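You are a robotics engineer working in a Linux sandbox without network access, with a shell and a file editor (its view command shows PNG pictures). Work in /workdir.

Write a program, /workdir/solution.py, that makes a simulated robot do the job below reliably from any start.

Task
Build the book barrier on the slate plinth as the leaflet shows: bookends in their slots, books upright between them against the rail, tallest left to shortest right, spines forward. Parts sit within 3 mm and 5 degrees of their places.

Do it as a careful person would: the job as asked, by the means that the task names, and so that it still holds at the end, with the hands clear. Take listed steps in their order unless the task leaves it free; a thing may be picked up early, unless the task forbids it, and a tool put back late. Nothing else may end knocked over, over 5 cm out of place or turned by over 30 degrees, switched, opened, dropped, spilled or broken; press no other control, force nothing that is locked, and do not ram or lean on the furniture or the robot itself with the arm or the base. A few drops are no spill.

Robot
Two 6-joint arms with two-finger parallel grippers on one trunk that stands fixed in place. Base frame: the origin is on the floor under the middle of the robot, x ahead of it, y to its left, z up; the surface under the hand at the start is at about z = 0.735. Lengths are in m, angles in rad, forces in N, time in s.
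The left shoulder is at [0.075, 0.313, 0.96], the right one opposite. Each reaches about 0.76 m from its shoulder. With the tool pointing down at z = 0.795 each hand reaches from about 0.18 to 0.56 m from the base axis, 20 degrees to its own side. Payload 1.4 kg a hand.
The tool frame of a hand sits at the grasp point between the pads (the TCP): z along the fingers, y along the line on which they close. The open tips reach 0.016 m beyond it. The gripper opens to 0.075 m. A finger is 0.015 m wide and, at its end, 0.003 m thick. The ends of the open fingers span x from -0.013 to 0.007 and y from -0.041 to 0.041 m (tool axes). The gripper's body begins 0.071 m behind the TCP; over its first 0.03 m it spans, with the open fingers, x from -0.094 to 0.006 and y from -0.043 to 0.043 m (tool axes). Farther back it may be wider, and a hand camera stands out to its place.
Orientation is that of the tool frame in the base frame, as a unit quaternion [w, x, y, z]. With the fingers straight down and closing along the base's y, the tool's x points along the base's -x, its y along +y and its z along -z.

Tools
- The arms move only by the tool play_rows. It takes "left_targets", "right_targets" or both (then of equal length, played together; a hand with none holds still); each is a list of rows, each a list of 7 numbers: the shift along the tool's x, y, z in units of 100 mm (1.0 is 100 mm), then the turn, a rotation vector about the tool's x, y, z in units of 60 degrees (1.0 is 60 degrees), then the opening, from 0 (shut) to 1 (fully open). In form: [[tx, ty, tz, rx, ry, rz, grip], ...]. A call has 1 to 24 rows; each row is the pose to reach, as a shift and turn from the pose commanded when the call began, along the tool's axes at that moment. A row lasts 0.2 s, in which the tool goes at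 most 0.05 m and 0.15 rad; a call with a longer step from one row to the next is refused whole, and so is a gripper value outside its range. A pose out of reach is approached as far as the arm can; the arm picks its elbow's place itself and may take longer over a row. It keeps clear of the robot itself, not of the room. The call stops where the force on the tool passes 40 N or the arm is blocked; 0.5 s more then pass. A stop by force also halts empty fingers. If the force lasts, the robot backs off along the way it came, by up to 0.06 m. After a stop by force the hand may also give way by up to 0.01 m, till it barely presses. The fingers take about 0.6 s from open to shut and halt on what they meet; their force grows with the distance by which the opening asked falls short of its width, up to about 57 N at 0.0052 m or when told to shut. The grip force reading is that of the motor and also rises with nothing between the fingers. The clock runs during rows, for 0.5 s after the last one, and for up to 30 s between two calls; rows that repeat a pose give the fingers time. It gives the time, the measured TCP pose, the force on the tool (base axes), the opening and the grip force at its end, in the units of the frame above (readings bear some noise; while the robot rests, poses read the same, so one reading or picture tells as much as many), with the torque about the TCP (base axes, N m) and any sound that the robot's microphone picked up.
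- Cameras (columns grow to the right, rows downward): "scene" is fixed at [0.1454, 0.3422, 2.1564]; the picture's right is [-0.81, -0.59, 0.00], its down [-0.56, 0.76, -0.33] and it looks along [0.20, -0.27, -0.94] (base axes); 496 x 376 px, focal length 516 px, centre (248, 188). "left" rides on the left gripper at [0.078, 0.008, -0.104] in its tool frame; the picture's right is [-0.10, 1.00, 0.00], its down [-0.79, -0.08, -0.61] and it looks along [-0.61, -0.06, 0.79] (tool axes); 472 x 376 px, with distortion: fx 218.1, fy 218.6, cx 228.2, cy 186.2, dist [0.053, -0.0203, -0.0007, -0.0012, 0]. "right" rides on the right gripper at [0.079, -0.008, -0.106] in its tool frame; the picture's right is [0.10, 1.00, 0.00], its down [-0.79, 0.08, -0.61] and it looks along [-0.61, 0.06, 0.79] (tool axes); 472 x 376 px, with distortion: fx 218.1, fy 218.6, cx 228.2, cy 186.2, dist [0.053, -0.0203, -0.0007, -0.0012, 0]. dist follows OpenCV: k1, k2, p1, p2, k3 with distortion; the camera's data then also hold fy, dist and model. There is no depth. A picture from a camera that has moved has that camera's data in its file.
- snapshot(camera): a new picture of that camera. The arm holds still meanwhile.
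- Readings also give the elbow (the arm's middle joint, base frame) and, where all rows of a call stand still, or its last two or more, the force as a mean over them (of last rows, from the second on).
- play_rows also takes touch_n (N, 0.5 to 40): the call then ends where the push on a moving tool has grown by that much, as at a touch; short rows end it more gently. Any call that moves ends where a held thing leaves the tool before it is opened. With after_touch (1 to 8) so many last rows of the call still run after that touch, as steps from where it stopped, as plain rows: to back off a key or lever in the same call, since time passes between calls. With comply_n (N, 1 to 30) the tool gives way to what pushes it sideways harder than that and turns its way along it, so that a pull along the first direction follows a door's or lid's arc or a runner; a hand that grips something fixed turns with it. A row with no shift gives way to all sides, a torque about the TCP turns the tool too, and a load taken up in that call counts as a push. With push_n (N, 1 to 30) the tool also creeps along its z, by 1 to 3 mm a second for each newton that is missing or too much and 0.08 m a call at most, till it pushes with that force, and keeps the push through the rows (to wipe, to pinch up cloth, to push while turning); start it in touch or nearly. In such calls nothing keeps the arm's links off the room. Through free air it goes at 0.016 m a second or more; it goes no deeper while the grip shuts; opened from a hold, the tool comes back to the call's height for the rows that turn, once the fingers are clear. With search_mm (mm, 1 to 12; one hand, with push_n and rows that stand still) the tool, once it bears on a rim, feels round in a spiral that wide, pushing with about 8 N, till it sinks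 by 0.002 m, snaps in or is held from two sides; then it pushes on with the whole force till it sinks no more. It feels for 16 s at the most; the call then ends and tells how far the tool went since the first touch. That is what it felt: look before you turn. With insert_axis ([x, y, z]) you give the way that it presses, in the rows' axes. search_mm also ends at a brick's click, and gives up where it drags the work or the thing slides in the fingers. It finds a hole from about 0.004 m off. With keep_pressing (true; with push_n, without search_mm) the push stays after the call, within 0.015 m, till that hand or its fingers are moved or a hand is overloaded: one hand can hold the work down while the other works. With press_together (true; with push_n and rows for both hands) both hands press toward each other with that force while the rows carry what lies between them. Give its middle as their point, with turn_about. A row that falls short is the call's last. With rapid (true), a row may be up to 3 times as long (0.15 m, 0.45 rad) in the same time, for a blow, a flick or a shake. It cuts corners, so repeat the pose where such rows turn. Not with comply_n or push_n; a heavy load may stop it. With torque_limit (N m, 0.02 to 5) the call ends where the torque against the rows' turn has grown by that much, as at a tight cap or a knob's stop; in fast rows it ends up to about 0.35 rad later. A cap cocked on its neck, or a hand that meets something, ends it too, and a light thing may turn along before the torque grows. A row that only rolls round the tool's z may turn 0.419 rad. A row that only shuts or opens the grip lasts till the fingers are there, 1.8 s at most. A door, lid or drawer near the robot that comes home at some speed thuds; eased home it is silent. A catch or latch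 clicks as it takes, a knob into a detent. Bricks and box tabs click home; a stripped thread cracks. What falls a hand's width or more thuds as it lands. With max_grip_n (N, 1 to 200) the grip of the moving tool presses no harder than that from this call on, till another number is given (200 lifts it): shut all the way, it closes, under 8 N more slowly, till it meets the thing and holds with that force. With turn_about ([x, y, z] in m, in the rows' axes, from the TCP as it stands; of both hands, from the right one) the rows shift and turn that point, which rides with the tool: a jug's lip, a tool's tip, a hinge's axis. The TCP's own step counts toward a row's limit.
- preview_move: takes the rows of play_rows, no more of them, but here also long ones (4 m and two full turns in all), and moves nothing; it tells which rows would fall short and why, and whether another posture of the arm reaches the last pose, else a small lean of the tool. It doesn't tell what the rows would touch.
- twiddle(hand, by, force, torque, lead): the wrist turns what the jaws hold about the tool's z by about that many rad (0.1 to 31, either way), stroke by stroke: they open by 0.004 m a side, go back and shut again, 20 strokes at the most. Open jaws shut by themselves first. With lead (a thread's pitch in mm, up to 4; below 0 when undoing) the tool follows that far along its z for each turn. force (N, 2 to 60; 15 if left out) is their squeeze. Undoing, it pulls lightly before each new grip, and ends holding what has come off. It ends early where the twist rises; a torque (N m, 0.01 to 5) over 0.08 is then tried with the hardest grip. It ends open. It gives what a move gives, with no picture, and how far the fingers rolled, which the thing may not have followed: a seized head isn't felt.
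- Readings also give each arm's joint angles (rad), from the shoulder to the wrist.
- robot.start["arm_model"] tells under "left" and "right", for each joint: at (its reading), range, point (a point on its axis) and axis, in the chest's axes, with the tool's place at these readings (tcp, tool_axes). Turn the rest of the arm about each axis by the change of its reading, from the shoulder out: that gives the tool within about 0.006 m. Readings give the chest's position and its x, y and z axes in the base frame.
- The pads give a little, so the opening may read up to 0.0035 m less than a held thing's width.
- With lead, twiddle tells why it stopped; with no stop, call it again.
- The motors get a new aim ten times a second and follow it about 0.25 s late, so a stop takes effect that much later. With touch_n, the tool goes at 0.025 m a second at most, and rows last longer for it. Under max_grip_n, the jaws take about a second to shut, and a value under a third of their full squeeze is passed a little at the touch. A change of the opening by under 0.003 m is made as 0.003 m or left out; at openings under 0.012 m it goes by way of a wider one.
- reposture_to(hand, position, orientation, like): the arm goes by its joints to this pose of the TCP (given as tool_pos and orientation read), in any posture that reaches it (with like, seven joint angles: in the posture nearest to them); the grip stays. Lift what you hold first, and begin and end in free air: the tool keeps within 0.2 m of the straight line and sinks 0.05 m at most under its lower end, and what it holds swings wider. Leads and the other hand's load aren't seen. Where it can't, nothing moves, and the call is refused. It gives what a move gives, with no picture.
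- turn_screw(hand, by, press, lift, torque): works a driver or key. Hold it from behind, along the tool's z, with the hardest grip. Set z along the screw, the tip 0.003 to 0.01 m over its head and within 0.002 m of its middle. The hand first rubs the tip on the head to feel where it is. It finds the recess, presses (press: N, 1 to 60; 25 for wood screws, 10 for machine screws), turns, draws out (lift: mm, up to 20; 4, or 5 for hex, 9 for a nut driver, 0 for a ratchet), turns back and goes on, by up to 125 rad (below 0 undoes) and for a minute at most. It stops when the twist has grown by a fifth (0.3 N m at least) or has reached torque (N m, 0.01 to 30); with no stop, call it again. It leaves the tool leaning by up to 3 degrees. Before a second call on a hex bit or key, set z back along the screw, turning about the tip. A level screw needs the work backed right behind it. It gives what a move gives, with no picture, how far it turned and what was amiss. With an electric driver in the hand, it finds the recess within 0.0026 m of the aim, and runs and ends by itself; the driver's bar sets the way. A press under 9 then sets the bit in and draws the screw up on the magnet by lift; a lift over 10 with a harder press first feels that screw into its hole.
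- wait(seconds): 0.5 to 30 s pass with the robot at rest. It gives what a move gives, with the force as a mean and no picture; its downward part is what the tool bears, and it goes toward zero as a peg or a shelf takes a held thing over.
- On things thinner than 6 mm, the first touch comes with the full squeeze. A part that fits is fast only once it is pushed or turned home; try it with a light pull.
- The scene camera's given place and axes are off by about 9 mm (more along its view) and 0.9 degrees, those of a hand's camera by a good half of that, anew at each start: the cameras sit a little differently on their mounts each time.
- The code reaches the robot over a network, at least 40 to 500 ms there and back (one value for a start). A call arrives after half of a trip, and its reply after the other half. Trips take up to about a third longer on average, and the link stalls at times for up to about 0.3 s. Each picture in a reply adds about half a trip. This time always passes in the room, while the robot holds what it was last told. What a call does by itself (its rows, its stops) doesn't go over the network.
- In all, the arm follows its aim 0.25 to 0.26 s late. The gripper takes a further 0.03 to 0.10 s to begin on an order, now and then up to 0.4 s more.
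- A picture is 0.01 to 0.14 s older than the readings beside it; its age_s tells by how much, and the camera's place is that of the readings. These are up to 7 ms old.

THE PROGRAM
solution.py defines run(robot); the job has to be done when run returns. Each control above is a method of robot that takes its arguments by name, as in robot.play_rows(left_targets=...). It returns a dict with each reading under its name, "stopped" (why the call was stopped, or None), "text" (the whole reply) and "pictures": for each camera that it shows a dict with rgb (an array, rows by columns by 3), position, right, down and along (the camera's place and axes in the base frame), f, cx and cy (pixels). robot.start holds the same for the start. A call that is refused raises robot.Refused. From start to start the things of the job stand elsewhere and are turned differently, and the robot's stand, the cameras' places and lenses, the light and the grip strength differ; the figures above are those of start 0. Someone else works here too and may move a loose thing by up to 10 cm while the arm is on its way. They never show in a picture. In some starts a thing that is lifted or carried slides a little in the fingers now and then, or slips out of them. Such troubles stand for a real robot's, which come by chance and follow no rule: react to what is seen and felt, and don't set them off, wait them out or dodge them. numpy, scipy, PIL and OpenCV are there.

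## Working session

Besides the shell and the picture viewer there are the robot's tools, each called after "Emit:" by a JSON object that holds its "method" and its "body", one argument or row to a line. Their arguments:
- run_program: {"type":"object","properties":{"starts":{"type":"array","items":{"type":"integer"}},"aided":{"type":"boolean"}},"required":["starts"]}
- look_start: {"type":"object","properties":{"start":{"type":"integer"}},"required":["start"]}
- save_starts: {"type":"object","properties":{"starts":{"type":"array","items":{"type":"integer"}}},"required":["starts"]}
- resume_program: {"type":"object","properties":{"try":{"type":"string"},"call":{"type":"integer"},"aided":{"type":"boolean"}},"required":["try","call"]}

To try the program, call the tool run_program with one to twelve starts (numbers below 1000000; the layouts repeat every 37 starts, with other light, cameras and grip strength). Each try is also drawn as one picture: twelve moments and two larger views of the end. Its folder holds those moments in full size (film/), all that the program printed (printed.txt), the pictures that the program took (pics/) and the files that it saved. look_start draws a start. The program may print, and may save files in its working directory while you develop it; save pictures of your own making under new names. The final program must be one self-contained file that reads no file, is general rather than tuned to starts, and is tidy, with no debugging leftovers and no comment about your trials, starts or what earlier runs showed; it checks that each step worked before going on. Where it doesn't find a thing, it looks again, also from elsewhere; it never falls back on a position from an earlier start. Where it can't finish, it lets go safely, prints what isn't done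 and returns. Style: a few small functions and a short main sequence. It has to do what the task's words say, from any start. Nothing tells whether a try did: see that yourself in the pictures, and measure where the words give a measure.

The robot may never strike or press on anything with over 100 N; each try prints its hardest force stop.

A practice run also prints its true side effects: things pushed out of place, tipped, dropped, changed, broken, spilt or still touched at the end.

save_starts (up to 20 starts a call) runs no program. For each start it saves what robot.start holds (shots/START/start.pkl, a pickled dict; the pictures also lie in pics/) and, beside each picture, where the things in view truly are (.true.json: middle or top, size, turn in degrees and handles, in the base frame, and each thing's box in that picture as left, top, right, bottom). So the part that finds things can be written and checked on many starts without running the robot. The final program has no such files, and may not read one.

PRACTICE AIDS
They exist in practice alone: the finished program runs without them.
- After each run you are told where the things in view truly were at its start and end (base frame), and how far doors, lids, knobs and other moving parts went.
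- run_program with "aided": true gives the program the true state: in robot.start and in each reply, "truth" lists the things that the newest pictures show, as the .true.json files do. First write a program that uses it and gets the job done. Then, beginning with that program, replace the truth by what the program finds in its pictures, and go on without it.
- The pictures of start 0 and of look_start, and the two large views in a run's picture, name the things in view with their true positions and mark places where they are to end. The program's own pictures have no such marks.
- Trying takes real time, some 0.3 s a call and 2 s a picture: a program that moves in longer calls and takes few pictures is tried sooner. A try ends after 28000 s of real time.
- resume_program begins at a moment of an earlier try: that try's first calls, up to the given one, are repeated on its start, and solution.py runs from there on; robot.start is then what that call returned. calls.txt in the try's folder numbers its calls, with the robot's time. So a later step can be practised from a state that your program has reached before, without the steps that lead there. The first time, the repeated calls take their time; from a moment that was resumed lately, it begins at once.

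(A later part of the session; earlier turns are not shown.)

View /workdir/runs/039_start109/film.png

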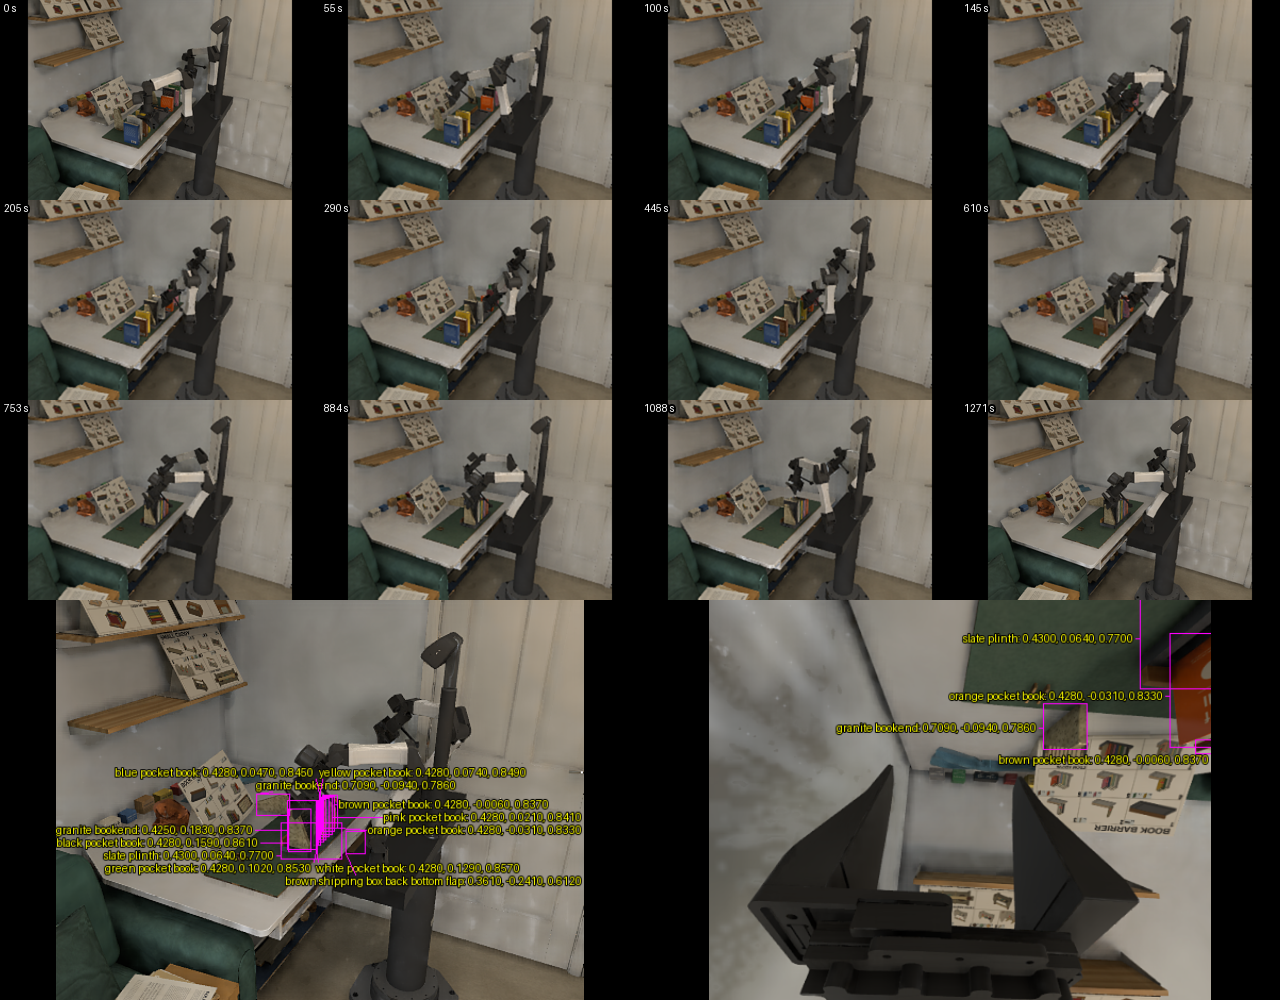

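```bash
cd /workdir; sed -n 1108,1185p runs/039_start109/notes.txt | cut -c1-190; sed -n 30,70p runs/039_start101/notes.txt | cut -c1-190
```

```text
      right bookend: est [ -13.9 -178.6  132.6] rot [-0.4  6.4  0.3]  true [  -7. -179.  133.] yaw 0.0 tilt 4  diff [-6.9  0.4 -0.4]
#567 r at [433.  -80.9 950.8] err [-4.  -2.8 -0.6] [-0.1  0.5  0.2] F [-0.8 -0.5 -5.7] g 0.0178
      imprint 0.94 
#568 look right placed=True gren:18/0.42/0.01 yelw:36/0.55/0.30 blue:57/0.63/0.49 pink:79/0.62/0.40 bron:110/0.61/0.57 orae:137/0.68/0.43 rigd:66/0.75/0.79?
      off right bookend [-12.3 -29.8  38.7  -0.1   4.6   0.1]
      right bookend: est [ -10.5 -149.   131.9] rot [-0.1  4.6  0.1]  true [  -5. -149.  133.] yaw 0.0 tilt 2  diff [-5.5 -0.  -1.1]
#569 r at [434.8 -88.4 942.8] err [-2.   0.  -3.3] [-0.5  0.6  0.1] F [ 0.1 -0.1 -5. ] g 0.0178
      imprint 0.91 SLID [-2.3  0.  -0.3  0.   0.7 -0. ]
#570 look right placed=True plih:16/0.22/0.59 gren:14/0.30/0.00 yelw:36/0.63/0.20 blue:57/0.68/0.36 pink:80/0.62/0.37 bron:110/0.59/0.63 orae:135/0.68/0.43 rigd:68/0.77/0.82?
      off right bookend [-14.  -14.8  32.2   7.3   5.5   0.5]
      right bookend: est [ -10.9 -144.6  124.6] rot [7.3 5.5 0.5]  true [  -5. -145.  125.] yaw 0.0 tilt 7  diff [-5.9  0.4 -0.4]
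#571 r at [435.  -80.7 937.3] err [-0.9 -1.   2.6] [-0.2  0.2  0.4] F [ 0.4 -0.3 -4.8] g 0.0178
#572 r at [432.7 -72.1 931.6] err [-2.9 -2.5 -1.1] [-0.4  0.5  0.2] F [-0.5 -0.3 -6. ] g 0.0178
#573 r at [431.3 -72.6 925. ] err [-4.4 -3.  -2.7] [-0.8  1.   0.2] F [ 0.5 -0.6 -2.3] g 0.0178
#574 r at [433.2 -77.6 924.5] err [-2.5 -5.7 -0.4] [-1.3  0.6 -0.2] F [-1.   0.2 -2.1] g 0.0178
      imprint 0.91 SLID [ 0.9 -0.   0.  -0.  -0.8  0. ]
#575 look right placed=True plih:21/0.71/0.73 gren:17/0.25/0.00 yelw:38/0.45/0.06 blue:59/0.61/0.07 pink:79/0.68/0.28 bron:118/0.61/0.60 orae:139/0.63/0.48 rigd:68/0.82/0.75?
      off right bookend [-10.2  -8.4  14.2   5.9   3.5  -0.1]
      right bookend: est [ -10.  -136.3  107.1] rot [ 5.9  3.5 -0.1]  true [  -4. -136.  107.] yaw -1.0 tilt 6  diff [-6.  -0.3  0.1]
#576 r at [446.7 -68.1 926.5] err [ 2.2 -7.6  2.9] [-1.2 -0.5 -0.7] F [-2.5 -0.4 -1.9] g 0.0178
#577 r at [441.8 -61.1 926.5] err [ 2.9 -6.1  5.9] [-1.  -0.6 -0.5] F [-0.4 -1.4 -0.3] g 0.0178
#578 r at [435.6 -58.  927.7] err [ 2.3 -5.7  9.3] [-1.2 -0.7  0. ] F [ 0.3 -1.   1.9] g 0.0178
      imprint 0.81 SLID [-0.2 -0.   0.6  0.  -0.9  0. ]
#579 look right placed=True gren:27/0.52/0.00 yelw:47/0.47/0.06 blue:66/0.49/0.06 pink:86/0.68/0.25 bron:119/0.63/0.52 orae:118/0.59/0.47 rigd:68/0.60/0.49?
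      off right bookend [  5.9 -11.4  15.3  -1.3  -2.   -0.4]
      right bookend: est [  -1.8 -129.   108.7] rot [-1.3 -2.  -0.4]  true [   5. -129.  109.] yaw -1.0 tilt 3  diff [-6.8  0.  -0.3]
#580 r at [440.6 -59.8 927.2] err [ 3.9 -6.5 10.5] [-1.5 -1.8 -1. ] F [-2.3 -1.8 -0.2] g 0.0178
      imprint 0.81 
#581 look right placed=True plih:10/0.71/0.99 gren:30/0.56/0.00 yelw:50/0.44/0.07 blue:69/0.53/0.04 pink:88/0.65/0.24 bron:121/0.62/0.51 orae:94/0.57/0.46 rigd:67/0.62/0.45?
      off right bookend [  6.7 -10.1  14.8  -1.5  -1.5   0.9]
      right bookend: est [  -0.3 -127.3  108.2] rot [-1.5 -1.5  0.9]  true [   6. -127.  108.] yaw 1.0 tilt 3  diff [-6.3 -0.3  0.2]
#582 r at [439.2 -57.4 926. ] err [ 2.9 -5.5  9.4] [-1.3 -1.2  0.2] F [-1.6 -1.1 -0.5] g 0.0178
      imprint 0.85 SLID [-0.8 -0.  -1.  -0.   0.3 -0. ]
#583 look right placed=True plih:10/0.81/0.00 gren:22/0.55/0.00 yelw:45/0.42/0.14 blue:64/0.57/0.09 pink:85/0.65/0.29 bron:114/0.58/0.62 orae:103/0.59/0.49 rigd:67/0.55/0.44?
      off right bookend [ 6.7 -9.6 14.1 -1.3 -1.2 -1.4]
      right bookend: est [   0.2 -127.1  107.6] rot [-1.3 -1.2 -1.4]  true [   6. -127.  108.] yaw -2.0 tilt 2  diff [-5.8 -0.1 -0.4]
#584 r at [438.9 -58.1 925.8] err [ 2.5 -5.4  8.8] [-1.2 -0.9 -0.8] F [ 0.9 -0.7 -0.1] g 0.0178
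      imprint 0.84 
#585 look right placed=True plih:10/0.76/0.96 gren:23/0.53/0.00 yelw:44/0.46/0.06 blue:64/0.55/0.07 pink:84/0.66/0.28 bron:116/0.58/0.49 orae:98/0.62/0.44 rigd:65/0.67/0.38?
      off right bookend [ 6.6 -9.4 14.3 -1.3 -1.1 -1. ]
      right bookend: est [   0.3 -127.   107.8] rot [-1.3 -1.1 -1. ]  true [   6. -127.  108.] yaw -1.0 tilt 2  diff [-5.7  0.  -0.2]
#586 r at [438.7 -60.8 937.6] err [-1.2 -1.9 -6.7] [-0.6  1.  -0.2] F [-2.3 -1.6 -6.2] g 0.0178
#587 r at [438.2 -87.8 940.8] err [-1.5  0.9 -3.4] [-0.5  0.5 -0. ] F [ 0.8  0.6 -5.8] g 0.0178
      imprint 0.86 SLID [ 2.8 -0.  -6.8 -0.  -1.5  0. ]
#588 look right placed=True plih:19/0.48/0.55 gren:14/0.32/0.00 yelw:34/0.58/0.22 blue:56/0.67/0.43 pink:81/0.63/0.38 bron:112/0.59/0.72 orae:132/0.70/0.47 rigd:68/0.80/0.87?
      off right bookend [-10.6 -11.5  23.9   7.4   3.6   0.1]
      right bookend: est [ -10.2 -141.5  116.6] rot [7.4 3.6 0.1]  true [  -5. -141.  116.] yaw -1.0 tilt 8  diff [-5.2 -0.5  0.6]
#589 r at [436.8 -82.1 937.6] err [-3.2 -1.5 -0.9] [-0.3  0.1  0.3] F [-1.1 -1.1 -5.6] g 0.0178
#590 r at [438.2 -70.5 935.7] err [-1.6 -2.9 -0.8] [-0.3  0.   0.2] F [ 0.   0.  -4.6] g 0.0178
#591 r at [435.6 -71.5 928.1] err [-4.1 -3.9 -3.4] [-0.9  1.   0.3] F [ 0.3 -0.9 -4.6] g 0.0178
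#592 r at [436.9 -74.2 926.1] err [-2.9 -1.4 -2.6] [-0.2  0.9 -0.1] F [ 0.6  2.4 -2.7] g 0.0178
      imprint 0.81 SLID [-1.4  0.  -0.8 -0.   0.5  0. ]
!! insert the right bookend has slipped in the fingers
PRINT Starting over with the right bookend: the right bookend has slipped in the fingers.
>> put_back right bookend
#594 r at [ 435.1  -76.3 1087.3] err [-2.  -1.9 -0.4] [-0.2  0.1  0.1] F [-0.8 -1.  -5.3] g 0.0178
#595 r at [ 453.5  -80.4 1086.6] err [-3.2 -0.  -1.1] [-0.2  0.5  0.2] F [ 0.9  1.4 -2.6] g 0.0178
#596 r at [454.5 -80.7 984.5] err [-2.2 -0.3 -1.6] [-0.3  0.7  0.1] F [ 0.7  0.3 -5.4] g 0.0178
#597 r at [573.5 -86.  986.9] err [-2.8  0.3  0.8] [ 0.  -0.1  0. ] F [-0.3 -0.2 -6.2] g 0.0178
#598 r at [591.3 -77.8 957.2] err [14.9  8.5 39. ] [ 2.7 -5.9 -0.2] F [-0.9  0.   0.6] g 0.0 stopped in row 5 (right hand): the held thing left the tool; the commanded pose is now the measur
#599 r at [590.8 -77.1 950.4] err [-0.4  0.7  3.2] [ 0.2 -0.2  0.2] F [0.1 0.3 0.1] g 0.0
#600 r at [590.8 -77.1 945.6] err [-0.4  0.7  5.1] [ 0.3 -0.3  0.3] F [0.2 0.  0. ] g 0.0
#601 r at [591.5 -76.6 940. ] err [0.2 1.2 4.4] [ 0.3 -0.3  0.3] F [ 0.3 -0.9  0.4] g 0.0
#602 r at [592.  -77.1 934.6] err [0.8 0.8 4.6] [ 0.2 -0.3  0.1] F [0.5 0.5 0.6] g 0.0
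#603 r at [591.5 -77.3 929. ] err [0.2 0.6 4.4] [ 0.3 -0.3  0.3] F [-0.5 -0.1  0.3] g 0.0
#604 r at [591.8 -77.2 923.7] err [0.6 0.6 4.7] [ 0.2 -0.3  0.1] F [ 1.2  1.3 -0.1] g 0.0
#605 r at [591.5 -77.  917.6] err [0.2 0.9 3.9] [ 0.2 -0.3  0.2] F [-0.6  0.2  1.1] g 0.0
#606 r at [591.5 -77.3 911.7] err [0.3 0.5 4. ] [ 0.2 -0.3  0.1] F [ 0.4 -0.2  0.5] g 0.0
#607 r at [591.1 -76.7 905.2] err [-0.1  1.1  3.5] [ 0.2 -0.3  0.1] F [ 0.2  0.7 -0.2] g 0.0
#608 r at [591.5 -77.1 899.4] err [0.2 0.8 4.2] [ 0.3 -0.3  0.2] F [-0.2  1.1  0.1] g 0.0
#609 r at [591.4 -77.5 892.8] err [0.1 0.3 3.4] [ 0.2 -0.3  0.2] F [-2.3 -0.9  0.5] g 0.0
#610 r at [592.2 -77.3 886.9] err [1.  0.5 4.1] [ 0.3 -0.3  0.3] F [0.  0.3 0.5] g 0.0
#611 r at [591.8 -77.3 880.8] err [0.6 0.5 3.8] [ 0.2 -0.3  0.1] F [-0.5  0.   0.1] g 0.0
#612 r at [591.9 -77.5 874.5] err [0.6 0.4 3.7] [ 0.2 -0.3  0.1] F [ 0.1 -0.4 -0.4] g 0.0
#613 r at [591.8 -77.3 867.9] err [0.5 0.5 3.4] [ 0.2 -0.3  0.1] F [-1.3 -0.1  0.3] g 0.0
#614 r at [591.6 -77.3 862.1] err [0.3 0.5 4.2] [ 0.2 -0.3  0.1] F [0.2 0.3 1.4] g 0.0
#615 r at [591.4 -77.4 856.4] err [0.2 0.5 4.2] [ 0.3 -0.3  0.3] F [-0.8 -0.8  0. ] g 0.0
#616 r at [591.9 -77.7 850.8] err [0.7 0.1 4.4] [ 0.2 -0.3  0.1] F [-1.2  0.5 -0.3] g 0.0
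      search white [(0.43, 0.474, 0.403), (0.15, 0.426, 0.371), (0.12, 0.404, -0.445)]
      search left bookend [(0.46, 0.65, 0.36), (0.44, 0.643, 0.353), (0.3, 0.69, 0.396)]
      search right bookend [(0.45, 0.662, -0.18), (0.39, 0.639, -0.162), (0.36, 0.699, -0.194)]
>> inspect brown
#20 l at [384.5 346.8 971.4] err [ 2.4 -0.8  2.4] [-0.3 -0.3 -0.2] F [ 0.5  0.5 -0.1] g 0.075
#21 look left placed=True plih:133/0.86/0.70 whie:127/0.65/0.58 yelw:124/0.80/0.68 blue:130/0.74/0.64 bron:116/0.72/0.60
      brown: est [ -5.4 263.1  69. ] rot [ 0.   0.  -0.5]  true [ -5. 263.  69.] yaw 0.0 tilt 0  diff [-0.4  0.1  0. ]
>> inspect pink
#22 r at [ 399.8 -240.   970.8] err [-0.1 -0.7  1.8] [ 0.2 -0.1  0.4] F [-0.5 -0.4  0.2] g 0.075
#23 look right placed=True plih:104/0.85/0.61 blak:131/0.64/0.31 gren:127/0.67/0.63 pink:96/0.73/0.66 orae:112/0.74/0.53
      pink: est [  -5.5 -323.9   73. ] rot [ 0.   0.  -0.3]  true [  -5. -324.   73.] yaw 0.0 tilt 0  diff [-0.5  0.1  0. ]
>> inspect left bookend
#24 l at [491.5 328.6 972.7] err [-2.5 -0.9  0.5] [-0.2  0.4 -0.2] F [-0.6 -0.4  0. ] g 0.075
#25 l at [606.8 312.  960.9] err [1.6 1.7 6.9] [-0.1 -0.4 -0.3] F [-0.7  0.5  1.1] g 0.075
#26 look left placed=True whie:34/0.86/0.09 lefd:101/0.94/0.91
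      left bookend: est [169.6 271.5  82.5] rot [0.  0.  0.5]  true [170. 270.  82.] yaw 0.0 tilt 0  diff [-0.4  1.5  0.5]
>> grip_end left bookend
#27 l at [616.9 354.2 955.4] err [-0.4 -0.5  1.3] [ 0.1 -0.2  0.4] F [ 3.7 -0.7  0.7] g 0.075
#28 l at [617.1 354.3 918.6] err [-0.2 -0.3  4.6] [ 0.1 -0.5  0.4] F [ 1.2 -0.2  1.4] g 0.075
#29 l at [616.3 354.6 912.1] err [-1.  -0.1 -1.9] [0.1 0.2 0. ] F [ 0.1 -0.1  0. ] g 0.075
#30 look left placed=False lefd:86/0.97/0.72
      left bookend: est [171.  271.8  82.5] rot [0.  0.  0.7]  true [170. 270.  82.] yaw 0.0 tilt 0  diff [1.  1.8 0.5]
#31 l at [655.9 356.1 902.2] err [0.2 0.  2.2] [ 0.  -0.3 -0.3] F [-3.8 -0.7 -0.9] g 0.04
#32 l at [656.5 355.9 901. ] err [ 0.8 -0.2  1. ] [ 0.1  0.1 -0.2] F [-0.4 -0.2  0.6] g 0.04
>> pick_up left bookend
#33 l at [657.  355.8 900.4]  F [ 1.  -0.5  0.2] g 0.0177
#34 look left placed=False lefd:69/0.94/0.90?
      left bookend: est [171.2 271.3  83.5] rot [-0.1 -0.2  0.8]  true [170. 271.  83.] yaw 0.0 tilt 0  diff [1.2 0.3 0.5]
#35 l at [658.  356.4 917. ] err [0.7 0.8 0. ] [-0.2  0.3 -0.1] F [ 6.7  0.1 -4.4] g 0.0177
      imprint 0.96 
#36 look left placed=False lefd:69/0.95/0.92?
      left bookend: est [171.6 271.9  99.8] rot [-0.3 -0.   0.7]  true [169. 271.  96.] yaw 0.0 tilt 1  diff [2.6 0.9 3.8]
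>> insert left bookend
>> bring left bookend
!! bring the left arm finds no free way
!! insert the left arm finds no free way
PRINT Starting over with the left bookend: the left arm finds no free way.
>> put_back left bookend
#37 l at [658.3 355.3 951.7] err [ 0.3 -1.  -2.3] [0.1 0.  0. ] F [ 0.9 -0.3 -5.1] g 0.0177
#38 l at [655.3 354.8 908.6] err [-2.1 -1.2 -1.2] [-0.2  0.3  0. ] F [ 0.2  1.4 -5.2] g 0.0177
#39 l at [650.4 354.5 901.5] err [-5.  -0.3  2.9] [-0.   0.8  0. ] F [-3.7  0.1  0. ] g 0.0177
```

```bash
cd /workdir; grep -n "diff \[" runs/039_start109/notes.txt | awk 'NR%4==0' | sed 's/est.*diff/diff/' | cut -c1-70 | awk '{printf "%s | ", $0} END {print ""}' | tr -s ' ' | fold -w 220 | head -30; sed -n 985,1076p runs/039_start109/notes.txt | cut -c1-170
```

```text
50: left bookend: diff [3.1 1.1 0.5] | 70: left bookend: diff [ 2.6 -0.9 3.2] | 90: left bookend: diff [ 0.9 -0.4 0.7] | 121: black: diff [ 0.9 0.1 -0. ] | 141: black: diff [1.4 0.1 1.2] | 159: black: diff [ 2.7 -0.3 -0.
4] | 188: black: diff [ 1.3 -0.2 -0. ] | 218: white: diff [2.1 0.5 0. ] | 236: white: diff [ 1.8 -0.4 1. ] | 258: white: diff [ 1.4 -0.4 0.3] | 283: white: diff [1. 0.1 0.5] | 309: white: diff [ 1.7 -0.2 -0. ] | 332: whi
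te: diff [ 1.1 -2.5 -0.7] | 361: white: diff [-0.2 -2.3 1.2] | 386: white: diff [ 1.7 -0.4 0. ] | 411: white: diff [ 1. -0.7 -0. ] | 440: green: diff [-0.4 -1.6 -0. ] | 459: green: diff [2. 0.6 0.7] | 481: green: diff [ 
2.1 -0.6 0.2] | 512: green: diff [ 2. -0.1 0. ] | 535: yellow: diff [ 2.4 -0.5 -0.7] | 553: yellow: diff [ 2.7 -1.8 -0.2] | 579: yellow: diff [ 1.2 -1.1 -0. ] | 603: yellow: diff [ 1.1 -0.9 0.6] | 631: yellow: diff [ 1.8
 -0. 0. ] | 655: yellow: diff [ 1.1 -0.5 0.8] | 681: yellow: diff [ 1. 0.2 -0. ] | 706: yellow: diff [ 1.2 0.1 -0. ] | 734: blue: diff [-0.1 1.5 -0. ] | 752: blue: diff [1.4 1.4 2. ] | 774: blue: diff [1.8 0.1 0.2] | 802
: blue: diff [ 2.3 -0.2 0. ] | 825: pink: diff [ 0.5 -2. -0.1] | 842: pink: diff [ 2.3 -0.8 -0.1] | 865: pink: diff [ 1.4 -0.9 -0. ] | 895: brown: diff [ 1.7 1. -0. ] | 913: brown: diff [ 2.5 -0. 0.1] | 935: brown: diff 
[ 2.1 -0.7 -0. ] | 964: brown: diff [ 2. -0.3 0. ] | 999: orange: diff [ 0.4 -1.3 -0. ] | 1017: orange: diff [ 2.5 0.1 -1.1] | 1044: orange: diff [ 1.1 -1.3 0. ] | 1072: right bookend: diff [-5.3 -4.5 0.5] | 1091: right 
bookend: diff [-6. -0.8 1.1] | 1108: right bookend: diff [-6.9 0.4 -0.4] | 1133: right bookend: diff [-6.8 0. -0.3] | 1154: right bookend: diff [-5.2 -0.5 0.6] | 1246: right bookend: diff [-4.1 13.3 40.5] | 1290: right b
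ookend: diff [-137.1 -80.2 40.5] | 1333: right bookend: diff [-172.6 -100.8 40.5] | 1401: right bookend: diff [ 3.6 13.6 40.5] | 1447: right bookend: diff [-111. -55.8 40.5] | 1488: right bookend: diff [-95.7 -41. 40.5] 
| 1553: right bookend: diff [-48.2 4. 40.5] | 1596: right bookend: diff [-113. -58. 40.5] | 
      imprint 0.91 SLID [-11.8  -0.  -23.8  -0.    3.6  -0. ]
!! pick_up the orange has slipped in the fingers
!! grip_book the orange has slipped in the fingers
PRINT Starting over with the orange: the orange has slipped in the fingers.
>> put_back orange
#505 r at [ 375.9 -134.3  871.2] err [2.2 2.7 9.2] [ 0.2 -0.8  0.5] F [ 0.2 -0.7  5. ] g 0.0244
#506 r at [ 375.9 -134.1  871.4] err [-0.   0.2  0.2] [-0.1 -0.   0.1] F [ 0.  -0.9  0.3] g 0.0244
>> let_go orange
#507 r at [ 376.2 -134.2  871.5]  F [ 0.6 -0.2 -0.4] g 0.0407
#508 r at [ 374.9 -134.1  910.5] err [-1.3  0.1 -3.6] [-0.2  0.3  0.1] F [ 1.8 -0.1  0. ] g 0.0407
#509 r at [ 299.3 -380.5 1028.6] err [-0.7 -0.5 -1.4] [ 0.1 -0.  -0.3] F [ 0.2 -0.4  0.2] g 0.0747
>> inspect orange
#510 r at [ 331.6 -133.1  968.5] err [-2.5  0.1 -0.5] [0.1 0.2 0.3] F [0.1 0.  0.3] g 0.0747
#511 look right placed=True plih:114/0.53/0.22 blak:15/0.48/0.08 whie:37/0.58/0.21 gren:77/0.52/0.53 yelw:114/0.65/0.46 blue:127/0.51/0.46 pink:114/0.54/0.50 bron:132/0.4
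      orange: est [  -6.6 -202.3   65. ] rot [-0.  -0.  -1.2]  true [  -7. -201.   65.] yaw 0.0 tilt 0  diff [ 0.4 -1.3 -0. ]
#512 r at [ 336.1 -133.4  866.7] err [0.8 1.9 2.7] [ 0.5 -0.   0.2] F [-0.6 -0.2  1.7] g 0.0407
>> grip_book orange
#513 look right placed=True plih:109/0.47/0.23 whie:11/0.89/0.00 gren:14/0.76/0.00 yelw:19/0.30/0.00 blue:75/0.47/0.43 pink:108/0.54/0.46 bron:132/0.46/0.35 orae:99/0.71/
      orange: est [  -6.1 -202.3   65. ] rot [-0.  -0.  -1.2]  true [  -7. -201.   65.] yaw 0.0 tilt 0  diff [ 0.9 -1.3 -0. ]
#514 r at [ 367.5 -135.9  851.4] err [-2.3 -0.5 -0.6] [-0.1  0.2 -0. ] F [-0.8  0.1 -0.7] g 0.0407
>> pick_up orange
#515 r at [ 368.3 -135.2  851.5]  F [-1.3 -0.3 -0.3] g 0.0248
#516 look right placed=True plih:119/0.50/0.18 blue:10/0.90/0.00 pink:57/0.64/0.46 bron:179/0.47/0.32 orae:78/0.91/0.26? rigd:47/0.55/0.63
      orange: est [  -4.7 -199.9   64.7] rot [-0.4  0.  -0.7]  true [  -7. -200.   65.] yaw -1.0 tilt 1  diff [ 2.3  0.1 -0.3]
#517 r at [ 365.8 -137.5  864. ] err [-2.3 -0.  -3.4] [-0.2  0.3  0.2] F [-0.3  1.2 -1.7] g 0.0248
      imprint 0.98 
#518 look right placed=True plih:122/0.51/0.17 gren:10/0.80/0.00 yelw:14/0.32/0.00 blue:21/0.41/0.00 pink:71/0.70/0.50 bron:175/0.52/0.35 orae:78/0.91/0.36? rigd:45/0.59/
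      orange: est [  -7.6 -204.1   76.5] rot [-0.8  0.4 -0.5]  true [ -10. -204.   77.] yaw 0.0 tilt 1  diff [ 2.4 -0.1 -0.5]
>> bring orange
#519 r at [ 363.6 -139.2  898.6] err [-1.8 -1.5 -3. ] [-0.1  0.1 -0.1] F [-1.1 -0.9 -2.3] g 0.0248
      imprint 0.98 
#520 look right placed=True plih:101/0.76/0.08 gren:10/0.81/0.00 yelw:15/0.73/0.00 blue:20/0.80/0.00 pink:89/0.57/0.43 bron:214/0.46/0.29 orae:78/0.88/0.32? rigd:57/0.56/
      orange: est [  -9.5 -205.9  110.9] rot [-0.9  0.4 -0.5]  true [ -12. -206.  112.] yaw 0.0 tilt 1  diff [ 2.5  0.1 -1.1]
#521 r at [335.5 -54.3 902.4] err [-1.  -0.5  0.6] [0.3 0.2 0.1] F [ 0.1  1.1 -1.2] g 0.0248
      imprint 0.98 
#522 look right placed=True plih:71/0.21/0.28 blak:20/0.65/0.00 whie:75/0.89/0.62 gren:123/0.33/0.61 yelw:115/0.61/0.38 blue:108/0.53/0.36 pink:114/0.63/0.43 bron:126/0.5
      off orange [-35.1 -24.9  27.5   0.1   0.    0.1]
      orange: est [ -35.1 -121.8  116.5] rot [0.1 0.  0.1]  true [ -37. -121.  117.] yaw 0.0 tilt 0  diff [ 1.9 -0.8 -0.5]
>> set_down orange
#523 r at [335.1 -39.  885.4] err [-1.1 -2.7 -0.5] [-0.3  0.4 -0. ] F [-1.7 -1.  -2.1] g 0.0248
#524 r at [335.4 -32.4 876.3] err [-0.8 -2.2  0.4] [-0.2  0.3 -0. ] F [ 0.3 -1.5 -1.4] g 0.0248
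#525 r at [335.5 -32.2 875.7] err [-0.7 -2.   1.9] [-0.2  0.3  0.1] F [-0.3 -0.1 -0.1] g 0.0248
      imprint 0.98 
#526 look right placed=True plih:101/0.32/0.37 blak:64/0.23/0.31 whie:120/0.62/0.57 gren:113/0.32/0.64 yelw:105/0.66/0.46 blue:90/0.55/0.41 pink:74/0.62/0.35 bron:40/0.43
      off orange [-36.7  -0.1   0.2  -0.1   0.4   0.2]
      orange: est [-36.3 -96.7  89.2] rot [-0.1  0.4  0.2]  true [-38. -96.  89.] yaw 0.0 tilt 0  diff [ 1.7 -0.7  0.2]
>> let_go orange
#527 r at [335.5 -30.4 875.2]  F [ 0.6 -0.1  0.9] g 0.0407
#528 r at [308.6 -30.3 875.5] err [ 1.9  2.  -0.5] [0.2 0.  0.3] F [ 1.4  1.  -0.5] g 0.0407
#529 look right placed=True plih:101/0.31/0.41 blak:107/0.54/0.23 whie:102/0.70/0.54 gren:91/0.14/0.60 yelw:76/0.77/0.42 blue:63/0.45/0.30 pink:51/0.74/0.30 bron:36/0.42/
      off orange [-36.8  -0.1  -0.   -0.   -0.    0.2]
      orange: est [-36.8 -96.8  89. ] rot [-0.  -0.   0.2]  true [-38. -96.  89.] yaw 0.0 tilt 0  diff [ 1.2 -0.8 -0. ]
>> line_up orange
>> push orange
#530 r at [308.  -32.2 875.5] err [-1.7 -0.1 -0.5] [0.2 0.1 0.1] F [ 0.6 -0.8 -0.1] g 0.0118
#531 r at [321.1 -30.8 877.2] err [0.4 0.5 1.2] [ 0.2 -0.4 -0. ] F [-0.5 -0.9 -0.3] g 0.0118
#532 r at [311.2 -30.8 879.3] err [ 1.4  1.1 -0.7] [ 0.2 -0.   0.1] F [0.4 0.2 0.8] g 0.0118
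#533 look right placed=True plih:101/0.29/0.42 blak:109/0.48/0.25 whie:105/0.69/0.55 gren:101/0.22/0.58 yelw:96/0.78/0.47 blue:83/0.49/0.35 pink:67/0.63/0.37 bron:36/0.48
      off orange [-30.9  -0.6   0.    0.    0.    0. ]
      orange: est [-30.9 -97.3  89. ] rot [0. 0. 0.]  true [-32. -96.  89.] yaw 0.0 tilt 0  diff [ 1.1 -1.3  0. ]
>> push orange
#534 r at [314.7 -32.6 877.4] err [-0.9 -0.2  1.4] [0.2 0.1 0. ] F [ 0.  -0.6  1. ] g 0.0118
#535 r at [352.6 -32.6 875.2] err [-2.9 -0.8 -0.8] [-0.1  0.2 -0. ] F [-1.5 -0.5  0.5] g 0.0118
#536 r at [340.4 -30.8 878.4] err [ 1.   1.2 -1.6] [0.4 0.  0.3] F [0.6 1.  0.4] g 0.0118
#537 look right placed=True plih:116/0.38/0.38 blak:61/0.27/0.35 whie:122/0.65/0.52 gren:118/0.33/0.60 yelw:112/0.67/0.43 blue:102/0.55/0.38 pink:83/0.65/0.36 bron:71/0.4
      off orange [-0.5 -0.2  0.   0.   0.  -0. ]
      orange: est [ -0.5 -96.9  89. ] rot [ 0.  0. -0.]  true [ -2. -96.  89.] yaw 0.0 tilt 0  diff [ 1.5 -0.9  0. ]
== done orange [ 0.  -0.2  0.   0.   0.   0. ] cpu 189 wall 1816
checkpoint orange at call 537
>> install right bookend
#538 r at [339.7 -31.9 942.6] err [-0.7 -1.3 -3.6] [-0.2  0.2 -0.1] F [ 0.6 -0.2  0.1] g 0.0118
#539 r at [ 299.  -380.7 1028. ] err [-1.  -0.7 -2. ] [-0.2  0.1 -0.4] F [-0.3 -0.3 -0.3] g 0.0751
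>> inspect right bookend
#540 r at [ 553.2 -254.   954. ] err [-1.6 -2.1 -0. ] [ 0.2 -0.1 -0.4] F [-0.3 -0.5  0.2] g 0.0751
#541 look right placed=True plih:39/0.59/0.30 orae:29/0.44/0.30 rigd:110/0.72/0.83
      right bookend: est [ 165.4 -274.7   82.5] rot [-0. -0.  0.]  true [ 170. -270.   82.] yaw 0.0 tilt 0  diff [-4.6 -4.7  0.5]
>> grip_end right bookend
#542 r at [ 571.4 -206.6  921.3] err [-1.  -0.6  0.1] [-0.  -0.   0.2] F [0.5 0.3 0.1] g 0.0751
#543 r at [ 573.  -206.2  918.3] err [ 0.6 -0.1  4.3] [ 0.2 -0.4  0.3] F [-0.6 -0.4  0.8] g 0.0751
#544 r at [ 571.7 -206.9  914.7] err [-0.7 -0.8  0.7] [-0.  -0.1 -0.2] F [ 0.1 -0.3  0.2] g 0.0751
#545 look right placed=False rigd:121/0.74/0.65
      right bookend: est [ 164.1 -273.5   82.5] rot [-0.  -0.   0.3]  true [ 170. -270.   82.] yaw 0.0 tilt 0  diff [-5.9 -3.5  0.5]
#546 r at [ 606.4 -203.4  900.6] err [-1.7  0.9  0.6] [ 0.1 -0.2 -0.2] F [ 0.1 -0.2 -0.5] g 0.04
#547 r at [ 608.  -203.6  901. ] err [-0.1  0.7  1. ] [-0.2 -0.1  0.2] F [-1.1  0.  -0.1] g 0.04
>> pick_up right bookend
#548 r at [ 608.4 -204.2  901.2]  F [-0.1  0.   0. ] g 0.0178
#549 look right placed=False rigd:67/0.77/0.76?
      right bookend: est [ 164.7 -273.5   83.5] rot [ 0.4 -0.1  0.7]  true [ 170. -269.   83.] yaw 0.0 tilt 1  diff [-5.3 -4.5  0.5]
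#550 r at [ 606.2 -203.7  909.3] err [-2.3 -0.3 -8.7] [-0.1  0.7 -0. ] F [-0.5 -0.7 -6.6] g 0.0178
      imprint 0.94 
#551 look right placed=False rigd:67/0.84/0.76?
      right bookend: est [ 162.  -273.7   91.2] rot [0.1 0.7 0.8]  true [ 166. -270.   88.] yaw 0.0 tilt 1  diff [-4.  -3.7  3.2]
```

```bash
cd /workdir; cat dev/dbg.py | head -150
```

```text
import pickle, time, os, sys, glob, re
np.set_printoptions(precision=4,suppress=True,linewidth=200)
def load(path):
    out=[]
    with open(path+'/log.pkl','rb') as f:
        while True:
            try: out.append(pickle.load(f))
            except Exception: return out
class Logged:
    def __init__(s,robot):
        s.robot=robot; s.start=robot.start; s.Refused=robot.Refused; s.f=open('log.pkl','wb'); s.n=0
        pickle.dump(('start',{},robot.start),s.f)
    def note(s,**kw): pickle.dump(('note',kw,None),s.f); s.f.flush()
    def __getattr__(s,name):
        def call(**kw):
            r=getattr(s.robot,name)(**kw); s.n+=1; s.last=r
            pickle.dump((name,kw,r),s.f); s.f.flush()
            return r
        return call
class Fake:
    def __init__(s,start): s.start=start
def shots(path):
    log=load(path); last=log[0][2]; out=[]
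    for n,kw,r in log[1:]:
        if r is None: continue
        if n=='snapshot': out.append((kw['camera'],r['pictures'][kw['camera']],last))
        elif 'left_tool_pos' in r: last=r
    return log[0][2],out
def layout(n):
    n%=37; dx,dy=(0,0) if n in (0,2,10,14,29) else (.05,0) if n in (1,9,13,16,19,21,26) else (.05,.05) if n in (22,27,32) else (0,.05)
    at=dict(black=(.437,-.249),white=(.437,.338),green=(.437,-.371),yellow=(.437,.216),blue=(.425,.399),pink=(.425,-.31),brown=(.425,.277),orange=(.425,-.188),plinth=(.43,.014),board=(.505,.014))
    at['left bookend']=(.6,.284); at['right bookend']=(.6,-.256)
    return {k:np.array([x+dx,y+dy]) for k,(x,y) in at.items()}
def draw(W,view,parts=None,s=2,gamma=0.7,text=''):
    im=cv2.resize((255*np.clip(view.image[:,:,::-1]*0.85,0,1)**gamma).astype(np.uint8),None,fx=s,fy=s,interpolation=cv2.INTER_CUBIC)
    for c in cv2.findContours(1-view.free,cv2.RETR_LIST,cv2.CHAIN_APPROX_SIMPLE)[0]: cv2.polylines(im,[(c*s).astype(np.int32)],True,(255,120,0),1)
    parts=W.known() if parts is None else parts
    if parts:
        px,nn,J,sh,bl,ow=W.outlines(view,parts)
        if len(px):
            off,w=view.nearest_edges(px,nn,2)
            for uv,n,w_,o in zip(px,nn,w,off):
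                t=np.array([n[1],-n[0]])*1.2; a=((uv-t+.5)*s-.5)*16; b=((uv+t+.5)*s-.5)*16
                cv2.line(im,tuple(a.astype(int)),tuple(b.astype(int)),(0,255,0) if w_>0.3 and abs(o)<0.8 else (0,0,255),1,cv2.LINE_AA,4)
    im=im[::-1,::-1].copy(); cv2.putText(im,text,(5,18),0,0.6,(0,255,255),1,cv2.LINE_AA); return im
def sheet(ims,ncol,path):
    ims=list(ims)
    while len(ims)%ncol: ims.append(np.zeros_like(ims[0]))
    cv2.imwrite(path,np.vstack([np.hstack(ims[i:i+ncol]) for i in range(0,len(ims),ncol)]))
LOG=None
def say(*a):
    global LOG
    if LOG is None: LOG=open('notes.txt','w')
    LOG.write(' '.join(map(str,a))+'\n'); LOG.flush()
def mmdeg(T): return np.round(coords(T)*np.repeat([1000,1/DEG],3),1)
def instrument():

    look0=World.look; move0=Arm.move; count=[0]
    def look(self,arm,*a,**k):
        v=look0(self,arm,*a,**k); n=self.robot.n
        cv2.imwrite(f'v{n:03d}.jpg',draw(self,v,text=f'{n} {arm.side}'),[1,88])
        say(f'#{n} look {arm.side} placed={v.placed}',' '.join(f'{p.name[:3]}{p.name[-1]}:{p.shown}/{p.fit:.2f}/{getattr(p,"match",0):.2f}'+('' if p.sure else '?') for p in self.known() if p.shown>8 and len(v.edges(p,self.known())[0])>8))
        self.robot.note(n=n,x=self.x.copy(),P=self.P.astype(np.float32),parts={p.name:(p.T,p.holder and p.holder.side,p.known,p.sure) for p in self.parts.values()},white=arm.white)
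        return v
    def play(self,aim,*a,**k):
        try: play0(self,aim,*a,**k)
        finally:
            T=self.tool(); goal=GOAL.get(self.side) if KEEP else GOAL.pop(self.side,None)
            e='' if goal is None else f'err {np.round((T[:3,3]-goal[:3,3])*1000,1)} {np.round(coords(T@inv(goal))[3:]/DEG,1)}'
            extra=[l for l in self.reply['text'].splitlines() if not l.startswith(('time_s','left_','right_','chest','left joints','right joints','truth'))]
            say(f'#{self.robot.n} {self.side[0]} at {np.round(T[:3,3]*1000,1)}',e,'F',self.read('contact_force'),'g',self.read('grip_width'),*[l[:200] for l in extra])
    def move(self,goal,*a,**k): GOAL[self.side]=goal; move0(self,goal,*a,**k)
    def close_in(self,goal,*a,**k):
        GOAL[self.side]=goal; KEEP.append(1)
        try: close0(self,goal,*a,**k)
        finally: KEEP.clear(); GOAL.pop(self.side,None)
    play0=Arm.play; close0=Arm.close_in; GOAL={}; KEEP=[]
    World.look=look; Arm.move=move; Arm.play=play; Arm.close_in=close_in
def checkpoint(W,name):
    r=W.robot; W.robot=None
    for a in W.arms.values(): a.robot=None
    st=dict(x=W.x.copy(),P=W.P.copy(),n=r.n,
        parts={k:{f:(v.side if f=='holder' and v else vars(v) if f=='imprint' and v else v) for f,v in vars(p).items() if f not in('edges','edge_ids','hulls','spots','state','index','size')} for k,p in W.parts.items()},
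        arms={k:{f:v for f,v in vars(a).items() if f not in('robot','state','index','outline')} for k,a in W.arms.items()},start=r.start)
    pickle.dump(st,open(f'ck_{name}.pkl','wb')); say(f'checkpoint {name} at call {r.n}')
    W.robot=r
    for a in W.arms.values(): a.robot=r
def restore(robot,path):
    st=pickle.load(open(path,'rb')); robot.start=st['start']; robot.n=st['n']; W=World(robot); W.x[:]=st['x']; W.P=st['P']
    for k,d in st['arms'].items(): vars(W.arms[k]).update(d)
    for k,d in st['parts'].items():
        vars(W.parts[k]).update(d); W.parts[k].holder=W.arms.get(d['holder'])
        if d.get('imprint'): W.parts[k].imprint=Imprint.__new__(Imprint); vars(W.parts[k].imprint).update(d['imprint'])
    return W
def truth_poses(reply):
    out={}
    t=reply.get('truth') or []
    if isinstance(t,dict): t=[x for v in t.values() for x in (v if isinstance(v,list) else [v])]
    for t in t:
        if not isinstance(t,dict) or 'name' not in t: continue
        n=t['name']
        if 'bookend' in n: k='left bookend' if t['centre'][1]>0.04 else 'right bookend'
        elif 'pocket' in n: k=n.split()[0]
        elif 'plinth' in n: k='plinth'
        else: continue
        out[k]=t
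    return out
TRUE={}
def compare(W,names=None):
    T=truth_poses(W.robot.last); 
    if 'plinth' in T: TRUE['plinth']=T['plinth']
    m=re.search(r'start(\d+)$',os.getcwd())
    if m and 'plinth' not in TRUE: TRUE['plinth']=dict(centre=[*layout(int(m[1]))['plinth'],0.77])
    if 'plinth' not in TRUE or not W.parts['plinth'].known: return
    o=np.array(TRUE['plinth']['centre'])*(1,1,0)+(0,0,BOARD_Z); back=inv(W.parts['plinth'].pose())
    for k,t in T.items():
        p=W.parts[k]
        if k=='plinth' or not p.known or (names and k not in names): continue
        E=back@p.pose(); c=carry(E,np.array([0,0,p.size[2]/2])); tr=np.array(t['centre'])-o
        say(f'      {k}: est {np.round(c*1000,1)} rot {mmdeg(E)[3:]}  true {np.round(tr*1000)} yaw {(t["yaw"]+180)%180-90:.1f} tilt {t["tilt"]}  diff {np.round((c-tr)*1000,1)}')
def replay(path):
    """yields (n, W, view) for each logged look, with the state after that look"""
    log=load(path); start=log[0][2]
    if 'left' not in start.get('pictures',{}) or 'right' not in start['pictures']: start=pickle.load(open(sorted(glob.glob(path+'/ck_*.pkl'))[0],'rb'))['start']
    W=World(Fake(start)); last={s:start for s in W.arms}; snap=None
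    for name,kw,r in log[1:]:
        if name=='snapshot': snap=(kw['camera'],r)
        elif name=='note':
            W.x[:]=kw['x']; W.P=kw['P'].astype(float)
            for k,(T,h,known,sure) in kw['parts'].items(): p=W.parts[k]; p.T,p.holder,p.known,p.sure=T,W.arms.get(h),known,sure
            for s,a in W.arms.items(): a.reply=last[s]; a.seen_at=a.joints()
            a=W.arms[snap[0]]; a.white=kw['white']; v=View(a,snap[1]['pictures'][snap[0]],W.arms.values()); v.reply=snap[1]
            yield kw['n'],W,v
        elif 'left_tool_pos' in r:
            for s in W.arms:
                if s+'_targets' in kw: last[s]=r

def hooks():
    g=globals(); instrument()
    def wrap(name,before=None,after=None):
        f=g[name]
        def w(*a,**k):
            say('>>',name,*[x.name for x in a if isinstance(x,Part)])
            if before: before(*a)
            try: r=f(*a,**k)
            except Trouble as t:
                say('!!',name,t); raise
            if after: after(*a)
            return r
        g[name]=w
```

```bash
cd /workdir/runs/039_start109; python - <<'EOF'
import cv2,numpy as np
ims=[cv2.imread(f'v{n}.jpg') for n in (541,545,549,575)]
cv2.imwrite('/workdir/dev/tmp.jpg',np.vstack([np.hstack(ims[:2]),np.hstack(ims[2:])]))
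EOF
grep -n "rigd" notes.txt | sed 's/ look.*rigd/ rigd/' | head -60 | cut -c1-40 | tr '\n' '|'
```

```text
144:#77 rigd:77/0.66/0.54|148:#79 rigd:44/0.64/0.67|152:#81 rigd:61/0.52/0.58|157:#83 rigd:55/0.60/0.57|165:#87 rigd:28/0.75/0.49|172:#91 rigd:26/0.80/0.37|179:#95 rigd:26/0.75/0.40|186:#99 rigd:47/0.55/0.58|194:#103 rigd:47/0.54/0.69|202:#108 rigd:26/0.77/0.56|235:#124 rigd:23/0.81/0.24|239:#126 rigd:23/0.85/0.34|243:#128 rigd:67/0.71/0.62|248:#130 rigd:57/0.77/0.44|256:#134 rigd:63/0.70/0.52|262:#137 rigd:48/0.64/0.41|270:#141 rigd:48/0.61/0.52|275:#143 rigd:47/0.67/0.43|281:#146 rigd:64/0.67/0.46|286:#148 rigd:63/0.65/0.47|294:#152 rigd:63/0.67/0.52|301:#156 rigd:62/0.63/0.60|307:#159 rigd:48/0.59/0.41|314:#163 rigd:47/0.62/0.53|319:#165 rigd:48/0.68/0.41|325:#168 rigd:66/0.61/0.42|330:#170 rigd:71/0.72/0.46|338:#174 rigd:70/0.61/0.47|345:#178 rigd:71/0.68/0.42|352:#182 rigd:74/0.68/0.39|359:#186 rigd:72/0.75/0.52|366:#190 rigd:73/0.71/0.42|372:#193 rigd:48/0.61/0.31|379:#197 rigd:47/0.65/0.43|384:#199 rigd:49/0.59/0.54|390:#202 rigd:63/0.67/0.44|395:#204 rigd:62/0.68/0.44|403:#208 rigd:63/0.69/0.46|409:#211 rigd:48/0.63/0.50|417:#216 rigd:47/0.66/0.47|424:#220 rigd:63/0.72/0.54|434:#224 rigd:19/0.82/0.82|454:#235 rigd:53/0.80/0.90|458:#237 rigd:87/0.61/0.55|462:#239 rigd:46/0.65/0.65|466:#241 rigd:57/0.62/0.61|471:#243 rigd:54/0.71/0.50|479:#247 rigd:53/0.52/0.70|486:#251 rigd:55/0.60/0.52|493:#255 rigd:44/0.63/0.51|502:#260 rigd:43/0.57/0.60|510:#265 rigd:52/0.62/0.57|520:#269 rigd:20/0.66/0.23|547:#283 rigd:27/0.80/0.33|551:#285 rigd:63/0.78/0.66|556:#287 rigd:45/0.72/0.46|564:#291 rigd:43/0.68/0.43|571:#295 rigd:43/0.70/0.43|577:#298 rigd:35/0.73/0.34|585:#302 rigd:37/0.67/0.48|
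```

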